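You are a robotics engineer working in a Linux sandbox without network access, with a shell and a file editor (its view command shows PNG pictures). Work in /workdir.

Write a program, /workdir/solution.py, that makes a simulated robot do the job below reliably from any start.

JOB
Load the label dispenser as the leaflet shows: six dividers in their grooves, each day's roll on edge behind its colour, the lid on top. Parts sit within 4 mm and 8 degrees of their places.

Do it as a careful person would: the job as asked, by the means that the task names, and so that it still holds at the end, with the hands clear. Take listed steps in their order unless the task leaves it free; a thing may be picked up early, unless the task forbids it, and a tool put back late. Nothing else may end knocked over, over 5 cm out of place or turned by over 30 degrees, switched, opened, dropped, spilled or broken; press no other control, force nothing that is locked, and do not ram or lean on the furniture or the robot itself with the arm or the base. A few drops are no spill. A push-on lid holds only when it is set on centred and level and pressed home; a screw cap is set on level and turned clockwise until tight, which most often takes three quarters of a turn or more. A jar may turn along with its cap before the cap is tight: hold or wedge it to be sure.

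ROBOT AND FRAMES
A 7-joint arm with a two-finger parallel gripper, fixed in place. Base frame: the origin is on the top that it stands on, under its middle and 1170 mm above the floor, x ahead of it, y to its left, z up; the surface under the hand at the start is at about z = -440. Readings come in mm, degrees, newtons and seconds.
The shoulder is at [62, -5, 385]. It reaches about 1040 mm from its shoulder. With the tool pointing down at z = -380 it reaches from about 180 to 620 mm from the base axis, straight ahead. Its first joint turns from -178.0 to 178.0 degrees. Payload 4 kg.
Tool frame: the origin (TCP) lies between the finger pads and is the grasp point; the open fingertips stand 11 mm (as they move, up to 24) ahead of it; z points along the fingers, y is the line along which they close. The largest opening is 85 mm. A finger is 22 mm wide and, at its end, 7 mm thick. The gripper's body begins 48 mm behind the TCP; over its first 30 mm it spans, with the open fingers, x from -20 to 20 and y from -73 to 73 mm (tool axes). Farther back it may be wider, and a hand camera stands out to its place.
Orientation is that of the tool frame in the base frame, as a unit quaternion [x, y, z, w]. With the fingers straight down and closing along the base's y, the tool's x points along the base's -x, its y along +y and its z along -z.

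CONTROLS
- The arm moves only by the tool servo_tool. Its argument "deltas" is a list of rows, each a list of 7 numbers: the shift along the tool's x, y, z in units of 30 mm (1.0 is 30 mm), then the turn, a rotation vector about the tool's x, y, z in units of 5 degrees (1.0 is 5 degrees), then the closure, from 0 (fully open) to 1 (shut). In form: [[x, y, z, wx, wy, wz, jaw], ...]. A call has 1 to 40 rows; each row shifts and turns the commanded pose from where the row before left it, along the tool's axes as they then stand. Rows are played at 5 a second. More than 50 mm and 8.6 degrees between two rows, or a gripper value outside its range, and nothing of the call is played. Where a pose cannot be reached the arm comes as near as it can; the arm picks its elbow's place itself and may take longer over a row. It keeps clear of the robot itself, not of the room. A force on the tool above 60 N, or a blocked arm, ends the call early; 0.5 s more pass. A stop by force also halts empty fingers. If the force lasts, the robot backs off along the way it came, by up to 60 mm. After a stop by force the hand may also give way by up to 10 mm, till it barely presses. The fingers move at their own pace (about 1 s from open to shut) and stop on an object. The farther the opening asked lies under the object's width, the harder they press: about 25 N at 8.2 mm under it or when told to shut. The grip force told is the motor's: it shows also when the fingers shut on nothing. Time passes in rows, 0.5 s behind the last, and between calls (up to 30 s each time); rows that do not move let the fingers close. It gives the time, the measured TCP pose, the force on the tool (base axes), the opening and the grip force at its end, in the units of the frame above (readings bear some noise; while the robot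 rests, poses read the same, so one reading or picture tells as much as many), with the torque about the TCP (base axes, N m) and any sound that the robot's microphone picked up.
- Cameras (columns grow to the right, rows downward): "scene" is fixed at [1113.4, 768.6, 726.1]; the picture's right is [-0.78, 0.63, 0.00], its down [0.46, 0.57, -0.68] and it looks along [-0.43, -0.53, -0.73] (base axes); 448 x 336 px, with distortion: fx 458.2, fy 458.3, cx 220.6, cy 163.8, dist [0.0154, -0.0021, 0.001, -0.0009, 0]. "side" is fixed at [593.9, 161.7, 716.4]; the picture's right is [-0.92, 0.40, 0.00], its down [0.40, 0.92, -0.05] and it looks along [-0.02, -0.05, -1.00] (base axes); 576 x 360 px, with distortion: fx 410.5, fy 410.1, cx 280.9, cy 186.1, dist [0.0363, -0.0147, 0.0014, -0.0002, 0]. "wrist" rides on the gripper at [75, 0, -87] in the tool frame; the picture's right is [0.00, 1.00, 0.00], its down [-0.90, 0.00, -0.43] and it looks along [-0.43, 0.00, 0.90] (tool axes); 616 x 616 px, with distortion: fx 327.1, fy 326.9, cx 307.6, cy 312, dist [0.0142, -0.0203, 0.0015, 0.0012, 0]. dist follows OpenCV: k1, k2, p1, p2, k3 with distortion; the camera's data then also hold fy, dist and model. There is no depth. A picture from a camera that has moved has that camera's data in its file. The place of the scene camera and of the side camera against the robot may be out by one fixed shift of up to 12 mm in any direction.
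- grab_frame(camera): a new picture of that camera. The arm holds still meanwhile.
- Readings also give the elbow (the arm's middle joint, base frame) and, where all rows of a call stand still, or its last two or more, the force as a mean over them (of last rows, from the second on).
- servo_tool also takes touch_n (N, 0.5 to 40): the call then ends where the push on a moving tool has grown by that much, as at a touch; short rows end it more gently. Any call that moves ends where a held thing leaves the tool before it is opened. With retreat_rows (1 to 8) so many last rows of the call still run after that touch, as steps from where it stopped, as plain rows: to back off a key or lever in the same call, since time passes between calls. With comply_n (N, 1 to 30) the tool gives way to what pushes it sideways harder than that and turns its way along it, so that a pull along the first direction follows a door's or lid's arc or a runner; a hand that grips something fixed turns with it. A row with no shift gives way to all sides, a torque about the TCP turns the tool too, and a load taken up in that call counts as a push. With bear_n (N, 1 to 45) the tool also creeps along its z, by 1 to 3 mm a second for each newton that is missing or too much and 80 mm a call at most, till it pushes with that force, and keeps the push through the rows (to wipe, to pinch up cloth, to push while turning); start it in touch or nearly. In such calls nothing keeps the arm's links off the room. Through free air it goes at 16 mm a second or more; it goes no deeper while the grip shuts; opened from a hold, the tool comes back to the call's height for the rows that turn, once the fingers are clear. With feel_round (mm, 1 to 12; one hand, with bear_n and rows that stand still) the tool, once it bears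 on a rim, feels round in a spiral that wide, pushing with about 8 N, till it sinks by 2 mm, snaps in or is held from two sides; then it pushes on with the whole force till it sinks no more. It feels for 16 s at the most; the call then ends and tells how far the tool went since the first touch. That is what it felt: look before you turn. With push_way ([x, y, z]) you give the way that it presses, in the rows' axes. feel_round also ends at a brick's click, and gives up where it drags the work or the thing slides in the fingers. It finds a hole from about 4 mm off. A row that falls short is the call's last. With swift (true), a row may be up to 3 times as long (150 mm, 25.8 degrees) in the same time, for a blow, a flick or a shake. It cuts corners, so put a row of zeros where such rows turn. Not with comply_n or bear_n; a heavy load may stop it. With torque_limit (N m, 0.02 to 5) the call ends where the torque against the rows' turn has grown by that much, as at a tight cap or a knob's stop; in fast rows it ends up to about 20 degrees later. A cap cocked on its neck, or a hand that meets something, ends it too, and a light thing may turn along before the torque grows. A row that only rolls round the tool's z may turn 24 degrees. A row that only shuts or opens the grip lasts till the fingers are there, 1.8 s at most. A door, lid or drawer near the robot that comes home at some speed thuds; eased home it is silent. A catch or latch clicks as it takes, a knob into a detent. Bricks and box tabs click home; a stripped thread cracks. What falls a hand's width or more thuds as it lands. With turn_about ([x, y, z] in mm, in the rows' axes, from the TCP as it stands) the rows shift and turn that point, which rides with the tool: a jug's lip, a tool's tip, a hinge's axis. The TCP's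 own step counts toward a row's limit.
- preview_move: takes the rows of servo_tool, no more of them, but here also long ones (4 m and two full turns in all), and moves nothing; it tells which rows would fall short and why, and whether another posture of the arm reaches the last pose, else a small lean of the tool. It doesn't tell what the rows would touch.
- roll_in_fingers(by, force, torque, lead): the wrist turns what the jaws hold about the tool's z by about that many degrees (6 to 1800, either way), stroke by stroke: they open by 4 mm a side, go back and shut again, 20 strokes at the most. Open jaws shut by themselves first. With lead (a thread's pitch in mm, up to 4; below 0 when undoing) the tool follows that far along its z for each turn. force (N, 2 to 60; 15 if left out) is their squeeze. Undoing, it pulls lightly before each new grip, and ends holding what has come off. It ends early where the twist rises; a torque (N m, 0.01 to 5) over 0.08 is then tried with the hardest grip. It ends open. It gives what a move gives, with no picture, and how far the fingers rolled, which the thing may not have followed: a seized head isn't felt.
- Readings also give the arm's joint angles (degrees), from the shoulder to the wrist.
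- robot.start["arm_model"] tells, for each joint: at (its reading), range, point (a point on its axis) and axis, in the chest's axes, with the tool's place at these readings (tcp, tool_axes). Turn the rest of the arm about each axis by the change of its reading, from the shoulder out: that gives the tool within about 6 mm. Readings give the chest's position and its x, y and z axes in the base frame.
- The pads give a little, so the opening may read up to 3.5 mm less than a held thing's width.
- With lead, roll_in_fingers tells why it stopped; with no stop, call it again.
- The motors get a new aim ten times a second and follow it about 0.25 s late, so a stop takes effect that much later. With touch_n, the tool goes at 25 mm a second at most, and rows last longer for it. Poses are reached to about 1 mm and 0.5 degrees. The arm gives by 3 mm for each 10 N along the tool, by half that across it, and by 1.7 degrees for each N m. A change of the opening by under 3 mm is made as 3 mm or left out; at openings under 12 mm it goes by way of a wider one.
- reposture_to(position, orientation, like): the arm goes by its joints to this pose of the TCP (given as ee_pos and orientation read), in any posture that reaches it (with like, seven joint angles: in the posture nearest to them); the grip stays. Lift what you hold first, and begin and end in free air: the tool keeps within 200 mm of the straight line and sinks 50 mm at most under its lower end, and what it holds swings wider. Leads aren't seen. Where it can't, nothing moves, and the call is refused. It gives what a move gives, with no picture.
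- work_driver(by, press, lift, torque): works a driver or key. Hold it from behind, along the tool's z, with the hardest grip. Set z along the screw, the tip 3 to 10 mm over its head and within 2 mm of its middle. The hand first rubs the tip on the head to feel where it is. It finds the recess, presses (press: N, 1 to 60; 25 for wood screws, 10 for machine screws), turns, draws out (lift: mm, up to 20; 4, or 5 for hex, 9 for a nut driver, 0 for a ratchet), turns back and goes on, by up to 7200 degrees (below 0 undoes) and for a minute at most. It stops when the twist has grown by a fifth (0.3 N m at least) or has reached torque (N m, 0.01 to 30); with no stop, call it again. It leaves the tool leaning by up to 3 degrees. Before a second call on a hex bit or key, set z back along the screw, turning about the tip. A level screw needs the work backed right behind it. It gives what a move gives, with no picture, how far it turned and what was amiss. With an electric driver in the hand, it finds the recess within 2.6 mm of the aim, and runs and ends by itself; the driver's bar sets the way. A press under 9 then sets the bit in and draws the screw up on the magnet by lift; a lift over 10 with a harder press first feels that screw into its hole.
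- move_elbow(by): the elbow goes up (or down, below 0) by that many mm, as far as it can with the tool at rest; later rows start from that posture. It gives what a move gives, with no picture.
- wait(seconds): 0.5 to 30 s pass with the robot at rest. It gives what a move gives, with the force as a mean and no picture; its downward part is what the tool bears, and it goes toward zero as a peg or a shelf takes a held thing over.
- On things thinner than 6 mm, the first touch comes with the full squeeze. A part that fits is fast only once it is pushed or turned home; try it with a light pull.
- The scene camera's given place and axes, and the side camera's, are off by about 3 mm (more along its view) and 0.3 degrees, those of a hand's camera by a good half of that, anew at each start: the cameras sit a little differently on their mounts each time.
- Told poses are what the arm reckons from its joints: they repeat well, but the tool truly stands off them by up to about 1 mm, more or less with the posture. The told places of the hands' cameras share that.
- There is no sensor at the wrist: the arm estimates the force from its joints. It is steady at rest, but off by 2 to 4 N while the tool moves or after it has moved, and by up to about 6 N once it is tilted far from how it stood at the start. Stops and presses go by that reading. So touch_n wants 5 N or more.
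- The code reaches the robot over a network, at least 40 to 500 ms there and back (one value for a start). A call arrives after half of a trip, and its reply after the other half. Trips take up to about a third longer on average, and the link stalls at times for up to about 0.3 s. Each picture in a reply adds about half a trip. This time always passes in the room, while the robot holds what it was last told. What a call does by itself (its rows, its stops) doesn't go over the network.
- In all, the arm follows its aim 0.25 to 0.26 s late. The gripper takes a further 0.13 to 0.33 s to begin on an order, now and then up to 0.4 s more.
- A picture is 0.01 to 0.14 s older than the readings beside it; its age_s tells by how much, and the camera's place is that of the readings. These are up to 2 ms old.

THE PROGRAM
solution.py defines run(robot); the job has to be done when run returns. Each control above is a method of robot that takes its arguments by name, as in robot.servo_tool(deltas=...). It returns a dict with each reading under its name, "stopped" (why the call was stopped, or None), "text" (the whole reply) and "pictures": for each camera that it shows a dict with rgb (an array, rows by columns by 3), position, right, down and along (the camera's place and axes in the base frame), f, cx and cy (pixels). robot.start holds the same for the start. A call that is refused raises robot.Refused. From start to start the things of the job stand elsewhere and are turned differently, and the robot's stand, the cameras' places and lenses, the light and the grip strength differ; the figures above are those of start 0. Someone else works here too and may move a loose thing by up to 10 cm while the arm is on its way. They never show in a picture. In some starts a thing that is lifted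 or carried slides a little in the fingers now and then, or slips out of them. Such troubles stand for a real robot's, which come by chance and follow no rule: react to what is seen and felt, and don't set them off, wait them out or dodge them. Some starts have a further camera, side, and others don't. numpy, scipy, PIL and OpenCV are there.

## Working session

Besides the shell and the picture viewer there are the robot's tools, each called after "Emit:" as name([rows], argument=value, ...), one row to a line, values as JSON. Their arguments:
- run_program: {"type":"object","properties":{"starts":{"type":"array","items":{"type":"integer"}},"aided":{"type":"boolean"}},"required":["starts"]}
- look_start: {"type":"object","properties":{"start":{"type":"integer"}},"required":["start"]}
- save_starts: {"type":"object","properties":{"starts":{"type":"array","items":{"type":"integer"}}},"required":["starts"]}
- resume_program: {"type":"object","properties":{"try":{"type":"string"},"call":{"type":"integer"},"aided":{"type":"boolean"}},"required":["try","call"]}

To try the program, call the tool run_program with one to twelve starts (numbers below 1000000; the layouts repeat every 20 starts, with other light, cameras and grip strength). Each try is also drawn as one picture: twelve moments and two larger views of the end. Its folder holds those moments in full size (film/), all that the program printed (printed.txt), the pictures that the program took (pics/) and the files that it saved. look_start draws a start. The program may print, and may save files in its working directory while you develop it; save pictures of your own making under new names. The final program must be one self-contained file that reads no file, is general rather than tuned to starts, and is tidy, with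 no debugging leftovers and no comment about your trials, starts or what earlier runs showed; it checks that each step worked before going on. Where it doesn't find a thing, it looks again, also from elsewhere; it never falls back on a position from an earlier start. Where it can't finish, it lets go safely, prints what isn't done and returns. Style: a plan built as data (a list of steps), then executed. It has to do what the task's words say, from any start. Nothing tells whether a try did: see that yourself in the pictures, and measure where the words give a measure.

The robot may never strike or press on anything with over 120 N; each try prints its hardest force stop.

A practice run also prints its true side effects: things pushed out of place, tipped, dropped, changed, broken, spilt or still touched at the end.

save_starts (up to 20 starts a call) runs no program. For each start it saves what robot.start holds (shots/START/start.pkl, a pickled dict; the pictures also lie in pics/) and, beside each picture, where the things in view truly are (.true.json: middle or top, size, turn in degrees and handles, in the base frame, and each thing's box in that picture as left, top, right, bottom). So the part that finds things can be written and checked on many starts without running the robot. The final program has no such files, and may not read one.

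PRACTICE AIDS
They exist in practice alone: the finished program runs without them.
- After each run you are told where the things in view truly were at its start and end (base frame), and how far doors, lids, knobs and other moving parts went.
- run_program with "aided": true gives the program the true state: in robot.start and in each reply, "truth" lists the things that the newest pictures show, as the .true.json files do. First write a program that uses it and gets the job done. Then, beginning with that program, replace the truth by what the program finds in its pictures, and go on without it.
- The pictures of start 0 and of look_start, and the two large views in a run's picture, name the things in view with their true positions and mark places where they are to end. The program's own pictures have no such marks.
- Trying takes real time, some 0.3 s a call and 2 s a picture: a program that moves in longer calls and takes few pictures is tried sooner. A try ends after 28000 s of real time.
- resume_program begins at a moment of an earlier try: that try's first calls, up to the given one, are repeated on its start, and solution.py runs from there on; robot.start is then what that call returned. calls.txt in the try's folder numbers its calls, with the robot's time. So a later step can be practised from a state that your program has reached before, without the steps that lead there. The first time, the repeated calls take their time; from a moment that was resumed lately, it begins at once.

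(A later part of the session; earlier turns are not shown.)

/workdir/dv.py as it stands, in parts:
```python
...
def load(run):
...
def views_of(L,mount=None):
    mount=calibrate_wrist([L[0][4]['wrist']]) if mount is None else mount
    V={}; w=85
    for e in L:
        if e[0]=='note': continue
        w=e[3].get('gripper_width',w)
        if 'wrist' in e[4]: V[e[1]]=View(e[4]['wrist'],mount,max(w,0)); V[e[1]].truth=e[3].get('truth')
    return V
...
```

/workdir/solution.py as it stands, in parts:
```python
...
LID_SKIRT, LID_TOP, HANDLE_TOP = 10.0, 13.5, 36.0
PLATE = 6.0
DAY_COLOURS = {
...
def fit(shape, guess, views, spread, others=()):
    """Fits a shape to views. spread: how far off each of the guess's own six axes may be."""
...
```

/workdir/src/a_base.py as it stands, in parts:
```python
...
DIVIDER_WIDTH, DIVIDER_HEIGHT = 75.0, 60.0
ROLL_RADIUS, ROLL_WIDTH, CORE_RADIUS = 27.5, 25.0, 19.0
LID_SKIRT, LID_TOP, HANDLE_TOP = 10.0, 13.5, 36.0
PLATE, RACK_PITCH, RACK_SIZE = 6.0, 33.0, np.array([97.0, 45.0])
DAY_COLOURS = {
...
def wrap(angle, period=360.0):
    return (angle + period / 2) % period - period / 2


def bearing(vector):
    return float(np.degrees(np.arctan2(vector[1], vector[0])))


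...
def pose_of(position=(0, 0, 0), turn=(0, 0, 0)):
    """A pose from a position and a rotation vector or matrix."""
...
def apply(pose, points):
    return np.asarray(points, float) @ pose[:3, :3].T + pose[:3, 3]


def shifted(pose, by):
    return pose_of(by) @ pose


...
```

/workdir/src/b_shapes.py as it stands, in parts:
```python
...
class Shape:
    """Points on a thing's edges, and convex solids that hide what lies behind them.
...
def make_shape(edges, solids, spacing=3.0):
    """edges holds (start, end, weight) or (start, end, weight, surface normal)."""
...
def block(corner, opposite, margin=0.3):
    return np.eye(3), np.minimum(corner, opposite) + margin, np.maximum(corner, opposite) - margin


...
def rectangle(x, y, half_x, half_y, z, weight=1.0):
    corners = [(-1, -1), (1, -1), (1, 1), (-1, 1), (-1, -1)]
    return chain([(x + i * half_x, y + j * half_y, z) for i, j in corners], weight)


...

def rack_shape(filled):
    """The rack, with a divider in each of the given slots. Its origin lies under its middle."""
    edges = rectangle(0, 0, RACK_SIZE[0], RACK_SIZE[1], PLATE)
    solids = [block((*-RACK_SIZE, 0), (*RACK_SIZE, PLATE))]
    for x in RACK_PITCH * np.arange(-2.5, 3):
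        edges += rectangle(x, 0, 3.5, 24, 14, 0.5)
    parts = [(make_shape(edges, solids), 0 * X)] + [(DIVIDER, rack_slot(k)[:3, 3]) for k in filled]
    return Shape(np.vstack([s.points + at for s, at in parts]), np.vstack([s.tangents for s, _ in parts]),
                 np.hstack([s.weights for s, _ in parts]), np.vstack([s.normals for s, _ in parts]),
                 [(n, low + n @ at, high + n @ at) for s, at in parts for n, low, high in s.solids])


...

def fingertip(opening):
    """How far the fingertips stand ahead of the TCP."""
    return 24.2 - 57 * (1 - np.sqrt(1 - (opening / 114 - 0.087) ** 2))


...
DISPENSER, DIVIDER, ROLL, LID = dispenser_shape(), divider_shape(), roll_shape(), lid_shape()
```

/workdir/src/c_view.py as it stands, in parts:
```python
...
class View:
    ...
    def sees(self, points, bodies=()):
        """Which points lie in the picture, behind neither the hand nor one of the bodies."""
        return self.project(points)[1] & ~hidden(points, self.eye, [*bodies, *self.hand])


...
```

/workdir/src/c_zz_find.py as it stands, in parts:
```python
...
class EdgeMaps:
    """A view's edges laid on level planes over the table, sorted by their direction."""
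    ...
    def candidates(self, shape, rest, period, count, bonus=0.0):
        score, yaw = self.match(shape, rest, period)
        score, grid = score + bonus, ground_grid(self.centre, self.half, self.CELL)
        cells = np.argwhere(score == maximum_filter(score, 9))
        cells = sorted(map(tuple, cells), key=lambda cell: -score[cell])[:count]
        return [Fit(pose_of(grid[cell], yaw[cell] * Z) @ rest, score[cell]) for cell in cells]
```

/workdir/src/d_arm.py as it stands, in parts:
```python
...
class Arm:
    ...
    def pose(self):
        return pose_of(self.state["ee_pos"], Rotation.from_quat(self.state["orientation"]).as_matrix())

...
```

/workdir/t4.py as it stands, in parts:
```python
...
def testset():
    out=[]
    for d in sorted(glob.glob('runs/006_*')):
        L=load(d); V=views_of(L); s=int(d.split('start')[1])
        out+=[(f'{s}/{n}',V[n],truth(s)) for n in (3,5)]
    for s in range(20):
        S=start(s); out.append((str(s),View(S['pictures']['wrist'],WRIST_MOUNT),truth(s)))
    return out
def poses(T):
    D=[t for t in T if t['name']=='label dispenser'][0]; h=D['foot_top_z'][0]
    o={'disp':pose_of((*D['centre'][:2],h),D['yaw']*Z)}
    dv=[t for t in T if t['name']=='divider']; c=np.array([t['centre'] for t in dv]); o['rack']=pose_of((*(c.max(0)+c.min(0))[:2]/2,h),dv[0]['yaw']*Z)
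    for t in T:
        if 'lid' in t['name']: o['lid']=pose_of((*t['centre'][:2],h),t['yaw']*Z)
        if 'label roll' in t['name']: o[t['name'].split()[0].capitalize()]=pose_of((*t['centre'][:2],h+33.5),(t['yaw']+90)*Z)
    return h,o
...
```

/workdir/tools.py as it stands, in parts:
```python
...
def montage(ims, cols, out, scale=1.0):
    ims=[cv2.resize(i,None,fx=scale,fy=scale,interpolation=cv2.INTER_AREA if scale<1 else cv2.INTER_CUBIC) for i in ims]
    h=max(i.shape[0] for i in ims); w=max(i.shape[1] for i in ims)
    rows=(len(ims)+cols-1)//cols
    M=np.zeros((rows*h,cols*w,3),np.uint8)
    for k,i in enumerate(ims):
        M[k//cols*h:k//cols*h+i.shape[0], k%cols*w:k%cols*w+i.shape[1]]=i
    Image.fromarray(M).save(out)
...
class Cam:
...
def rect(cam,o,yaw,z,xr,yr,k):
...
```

View /workdir/v/a.png

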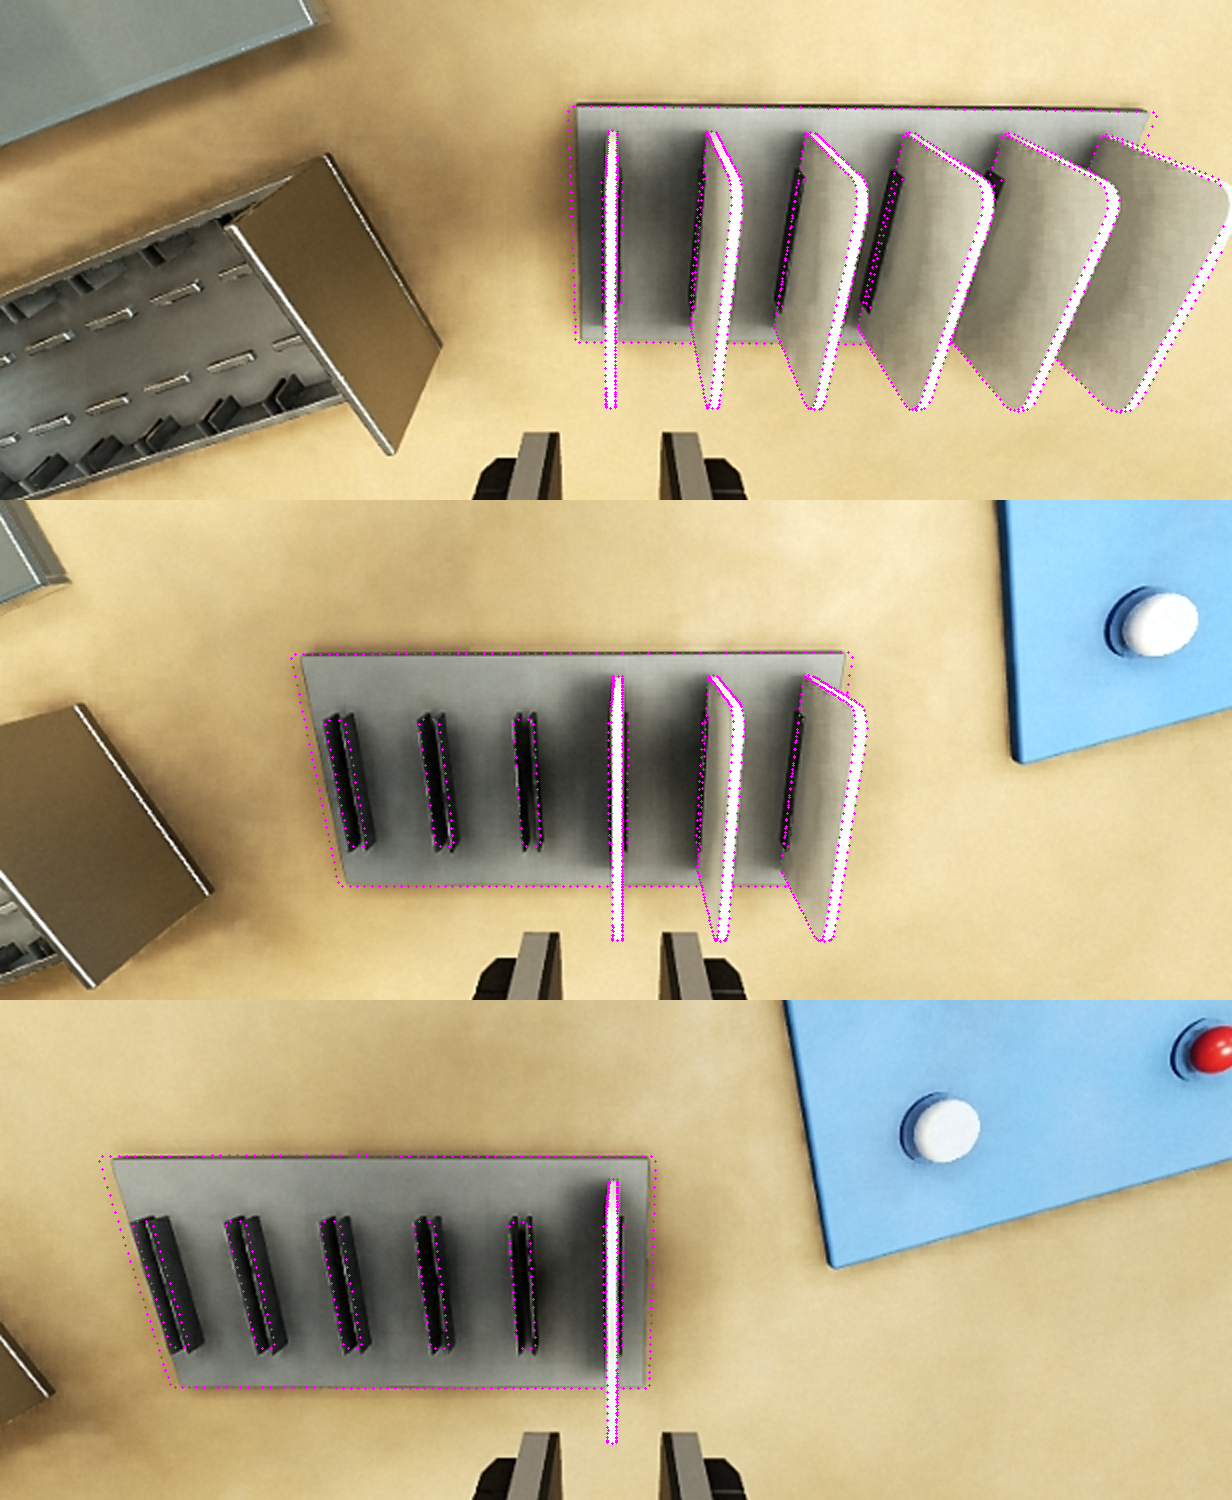

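```bash
cd /workdir && sed -i 's/np.array(\[97.0, 45.0\])/np.array([94.5, 45.0])/' src/a_base.py && sed -i 's/rectangle(x, 0, 3.5, 24, 14, 0.5)/rectangle(x, 0, 4.0, 22.5, 17, 0.5)/' src/b_shapes.py && cat > t6.py <<'E'
from t4 import *
from tools import Cam,rect
L=load('runs/006_start0'); V=views_of(L)
h,P=poses(V[5].truth)
ims=[]
ks=sorted(V)
for n in (128,208,248):
    e=[e for e in L if e[0]!='note' and e[1]==n][0]
    c=Cam(e[4]['wrist']); c.pos=V[n].eye; c.R=V[n].pose[:3,:3].T
    ims.append(rect(c,np.r_[P['Friday'][:2,3],h],bearing(P['Friday'][:3,0]),6,(-110,110),(-160,160),2.6))
montage(ims,3,'v/a.png')
E
python t6.py; ls runs/002_start7/pics runs/003_start7/pics runs/004_start4/pics | grep png | wc -l
```

```text
87
```

View /workdir/v/a.png

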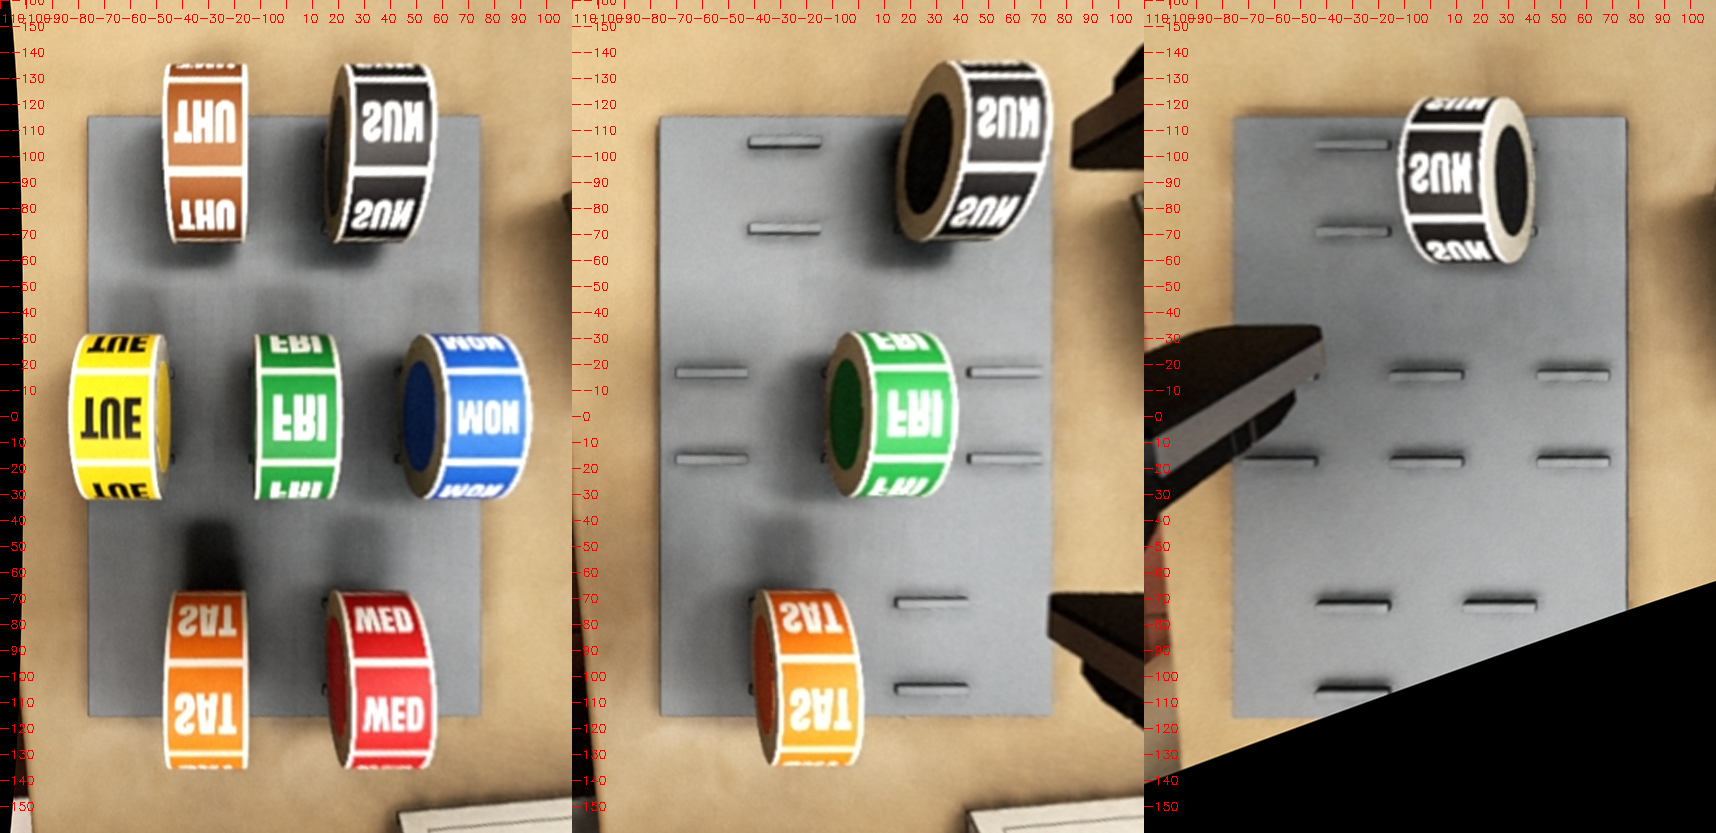

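```bash
cd /workdir && python - <<'E'
import re
s=open('src/b_shapes.py').read()
a=s.index('def rack_shape'); b=s.index('def fingertip')
s=s[:a]+'''def holder_shape(half_x, half_y, slots, ribs):
    """A plate with ribs (y, half length, half width, top) at each slot. Its origin lies under its middle."""
    edges = rectangle(0, 0, half_x, half_y, PLATE, 2)
    for slot, (y, half_length, half_width, top) in itertools.product(slots, ribs):
        edges += rectangle(slot[0, 3], slot[1, 3] + y, half_length, half_width, top, 0.5)
    return make_shape(edges, [block((-half_x, -half_y, 0), (half_x, half_y, PLATE))])


def joined(members):
    """One shape out of several (shape, pose) pairs."""
    columns = [(apply(pose, shape.points), shape.tangents @ pose[:3, :3].T, shape.weights, shape.normals @ pose[:3, :3].T)
               for shape, pose in members]
    solids = []
    for shape, pose in members:
        for normals, low, high in shape.solids:
            normals = normals @ pose[:3, :3].T
            solids.append((normals, low + normals @ pose[:3, 3], high + normals @ pose[:3, 3]))
    return Shape(*map(np.concatenate, zip(*columns)), solids)


'''+s[b:]
s=s.rstrip('\n')+'''
RACK_SLOTS = [pose_of((33 * x, 0, PLATE + DIVIDER_HEIGHT / 2)) for x in np.arange(-2.5, 3)]
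TRAY_SLOTS = [pose_of((28 * x, 88 * y, PLATE + ROLL_RADIUS))
              for y in (-1, 0, 1) for x in range(abs(y) - 2, 3, 2)]
RACK = holder_shape(94.5, 45, RACK_SLOTS, [(0, 4, 22.5, 17)])
TRAY = holder_shape(75.5, 115.3, TRAY_SLOTS, [(y, 13.5, 1.5, 10) for y in (-16.5, 16.5)])
'''
open('src/b_shapes.py','w').write(s)
s=open('src/a_base.py').read()
s=s.replace("PLATE, RACK_PITCH, RACK_SIZE = 6.0, 33.0, np.array([94.5, 45.0])","PLATE = 6.0")
open('src/a_base.py','w').write(s)
E
cat > t7.py <<'E'
from t4 import *
import sys
FR=joined([(RACK,np.eye(4))]+[(DIVIDER,p) for p in RACK_SLOTS]); FT=joined([(TRAY,np.eye(4))]+[(ROLL,p) for p in TRAY_SLOTS])
for name,v,T in testset():
    h,P=poses(T); t0=time.time(); out=''
    P['tray']=shifted(P['Friday'],-33.5*Z)
    for key,sh,dh in (('disp',DISPENSER,12),('lid',LID,0),('rack',FR,0),('tray',FT,0)):
        if key in('disp','lid'): M=EdgeMaps(v,P['disp'][:3,3]+(30,40,dh),480)
        vis=v.sees(apply(P[key],sh.points)).mean()
        C=M.candidates(sh,np.eye(4),180,5)
        F=[fit(sh,c.pose,[v],(4,4,10 if dh else .5,.1,.1,2)) for c in C]
        ok=[np.linalg.norm((c.pose-P[key])[:2,3])<6 and abs(wrap(bearing(c.pose[:3,0])-bearing(P[key][:3,0]),180))<3 for c in F]
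        k=ok.index(True) if any(ok) else -1
        w=max([c for c,o in zip(F,ok) if not o],key=lambda c:c.support)
        out+=f' | {key} v{vis:.1f} r{k:2d} {F[k].support*(k>=0):.2f} vs {w.support:.2f}@{np.linalg.norm((w.pose-P[key])[:2,3]):3.0f}'+(f' dz{F[k].pose[2,3]-h:3.0f}' if dh else '')
    print(f'{name:5}',out,round(time.time()-t0,1))
E
python t7.py
```

```text
0/3    | disp v1.0 r 0 0.63 vs 0.42@348 dz -1 | lid v1.0 r 0 0.71 vs 0.48@147 | rack v1.0 r 0 0.76 vs 0.63@ 32 | tray v1.0 r 0 0.75 vs 0.48@ 56 2.3
0/5    | disp v1.0 r 0 0.72 vs 0.51@ 20 dz -1 | lid v1.0 r 0 0.76 vs 0.54@ 46 | rack v1.0 r 0 0.75 vs 0.64@ 33 | tray v0.9 r 0 0.79 vs 0.46@ 56 2.4
12/3   | disp v1.0 r 0 0.61 vs 0.25@338 dz -3 | lid v0.9 r 0 0.64 vs 0.40@144 | rack v0.8 r 2 0.65 vs 0.65@ 34 | tray v0.9 r 2 0.61 vs 0.37@ 57 2.5
12/5   | disp v1.0 r 0 0.53 vs 0.29@221 dz -3 | lid v0.9 r 0 0.63 vs 0.39@144 | rack v0.7 r 2 0.67 vs 0.59@ 34 | tray v0.9 r 3 0.60 vs 0.35@ 23 2.5
5/3    | disp v1.0 r 0 0.71 vs 0.46@282 dz -2 | lid v1.0 r 0 0.77 vs 0.53@297 | rack v1.0 r 0 0.76 vs 0.63@ 34 | tray v1.0 r 0 0.80 vs 0.49@ 57 2.3
5/5    | disp v1.0 r 0 0.82 vs 0.44@ 29 dz -2 | lid v1.0 r 0 0.82 vs 0.54@ 94 | rack v0.9 r 1 0.74 vs 0.73@ 33 | tray v1.0 r 0 0.84 vs 0.52@ 57 2.4
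7/3    | disp v1.0 r 0 0.79 vs 0.45@ 34 dz -1 | lid v1.0 r 0 0.79 vs 0.46@133 | rack v0.7 r 3 0.74 vs 0.57@ 34 | tray v0.9 r 0 0.88 vs 0.54@ 57 2.3
7/5    | disp v1.0 r 0 0.79 vs 0.46@ 34 dz -1 | lid v1.0 r 0 0.78 vs 0.47@133 | rack v0.7 r 2 0.75 vs 0.59@ 34 | tray v0.9 r 0 0.88 vs 0.54@ 57 2.3
0      | disp v1.0 r 0 0.70 vs 0.31@186 dz -1 | lid v1.0 r 0 0.70 vs 0.54@149 | rack v1.0 r 0 0.75 vs 0.63@ 36 | tray v1.0 r 0 0.77 vs 0.48@ 53 2.1
1      | disp v0.8 r 1 0.82 vs 0.34@252 dz -1 | lid v1.0 r 0 0.68 vs 0.57@172 | rack v0.0 r-1 0.00 vs 0.24@320 | tray v0.6 r-1 0.00 vs 0.30@317 2.5
2      | disp v1.0 r 0 0.71 vs 0.39@419 dz -0 | lid v1.0 r 0 0.86 vs 0.56@147 | rack v1.0 r 0 0.84 vs 0.73@ 31 | tray v1.0 r 0 0.82 vs 0.52@ 55 2.2
3      | disp v1.0 r-1 0.00 vs 0.67@  7 dz  7 | lid v1.0 r 0 0.67 vs 0.50@135 | rack v1.0 r 0 0.71 vs 0.56@ 35 | tray v1.0 r 0 0.72 vs 0.41@ 19 2.3
4      | disp v1.0 r 0 0.75 vs 0.37@309 dz  7 | lid v1.0 r 0 0.80 vs 0.50@138 | rack v1.0 r 0 0.82 vs 0.65@ 35 | tray v0.7 r-1 0.00 vs 0.37@353 2.2
5      | disp v1.0 r-1 0.00 vs 0.73@  8 dz 25 | lid v1.0 r 0 0.84 vs 0.56@121 | rack v1.0 r-1 0.00 vs 0.69@  6 | tray v1.0 r 0 0.80 vs 0.57@ 52 2.3
6      | disp v1.0 r-1 0.00 vs 0.68@  8 dz  7 | lid v1.0 r 0 0.77 vs 0.49@140 | rack v1.0 r 1 0.60 vs 0.52@ 34 | tray v1.0 r-1 0.00 vs 0.68@  6 2.3
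7      | disp v1.0 r 0 0.90 vs 0.64@ 30 dz  0 | lid v1.0 r 0 0.76 vs 0.48@143 | rack v0.7 r 2 0.71 vs 0.54@ 33 | tray v0.2 r-1 0.00 vs 0.31@242 2.6
8      | disp v1.0 r 0 0.77 vs 0.39@160 dz  3 | lid v1.0 r 0 0.81 vs 0.56@ 39 | rack v1.0 r 0 0.85 vs 0.70@ 34 | tray v1.0 r 0 0.77 vs 0.31@369 2.5
9      | disp v1.0 r-1 0.00 vs 0.56@ 11 dz -2 | lid v1.0 r 0 0.64 vs 0.38@122 | rack v1.0 r 0 0.47 vs 0.40@ 32 | tray v1.0 r-1 0.00 vs 0.25@274 2.4
10     | disp v1.0 r 0 0.90 vs 0.62@ 32 dz -1 | lid v1.0 r 0 0.79 vs 0.43@168 | rack v0.9 r 0 0.79 vs 0.68@ 32 | tray v0.4 r-1 0.00 vs 0.26@233 2.5
11     | disp v1.0 r 0 0.77 vs 0.50@ 23 dz -5 | lid v0.9 r 0 0.61 vs 0.44@159 | rack v1.0 r 0 0.66 vs 0.53@ 31 | tray v0.2 r-1 0.00 vs 0.23@341 2.5
12     | disp v0.0 r-1 0.00 vs 0.40@424 dz  6 | lid v0.5 r-1 0.00 vs 0.38@524 | rack v0.0 r-1 0.00 vs 0.24@550 | tray v0.2 r-1 0.00 vs 0.18@323 2.7
13     | disp v1.0 r-1 0.00 vs 0.76@  8 dz 19 | lid v1.0 r 0 0.80 vs 0.55@154 | rack v0.2 r-1 0.00 vs 0.42@448 | tray v1.0 r 0 0.83 vs 0.48@ 22 2.3
14     | disp v1.0 r-1 0.00 vs 0.69@  8 dz  4 | lid v1.0 r 0 0.59 vs 0.47@121 | rack v0.1 r-1 0.00 vs 0.26@538 | tray v1.0 r 0 0.59 vs 0.39@ 54 2.3
15     | disp v1.0 r 1 0.56 vs 0.46@399 dz 11 | lid v1.0 r 0 0.57 vs 0.40@321 | rack v1.0 r 0 0.67 vs 0.54@ 34 | tray v1.0 r 0 0.66 vs 0.43@ 27 2.2
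16     | disp v1.0 r 1 0.62 vs 0.35@311 dz  3 | lid v1.0 r 0 0.66 vs 0.54@143 | rack v1.0 r 0 0.62 vs 0.51@ 31 | tray v1.0 r-1 0.00 vs 0.30@364 2.2
17     | disp v1.0 r-1 0.00 vs 0.79@  6 dz -7 | lid v1.0 r 0 0.81 vs 0.57@115 | rack v1.0 r 0 0.77 vs 0.63@ 36 | tray v0.8 r-1 0.00 vs 0.38@414 2.2
18     | disp v1.0 r-1 0.00 vs 0.70@  9 dz-21 | lid v1.0 r 0 0.68 vs 0.40@146 | rack v0.5 r-1 0.00 vs 0.25@532 | tray v1.0 r 0 0.56 vs 0.32@ 56 2.2
19     | disp v0.5 r-1 0.00 vs 0.49@537 dz  3 | lid v0.8 r 0 0.79 vs 0.59@171 | rack v0.8 r 0 0.78 vs 0.71@ 32 | tray v0.0 r-1 0.00 vs 0.20@277 2.5
```

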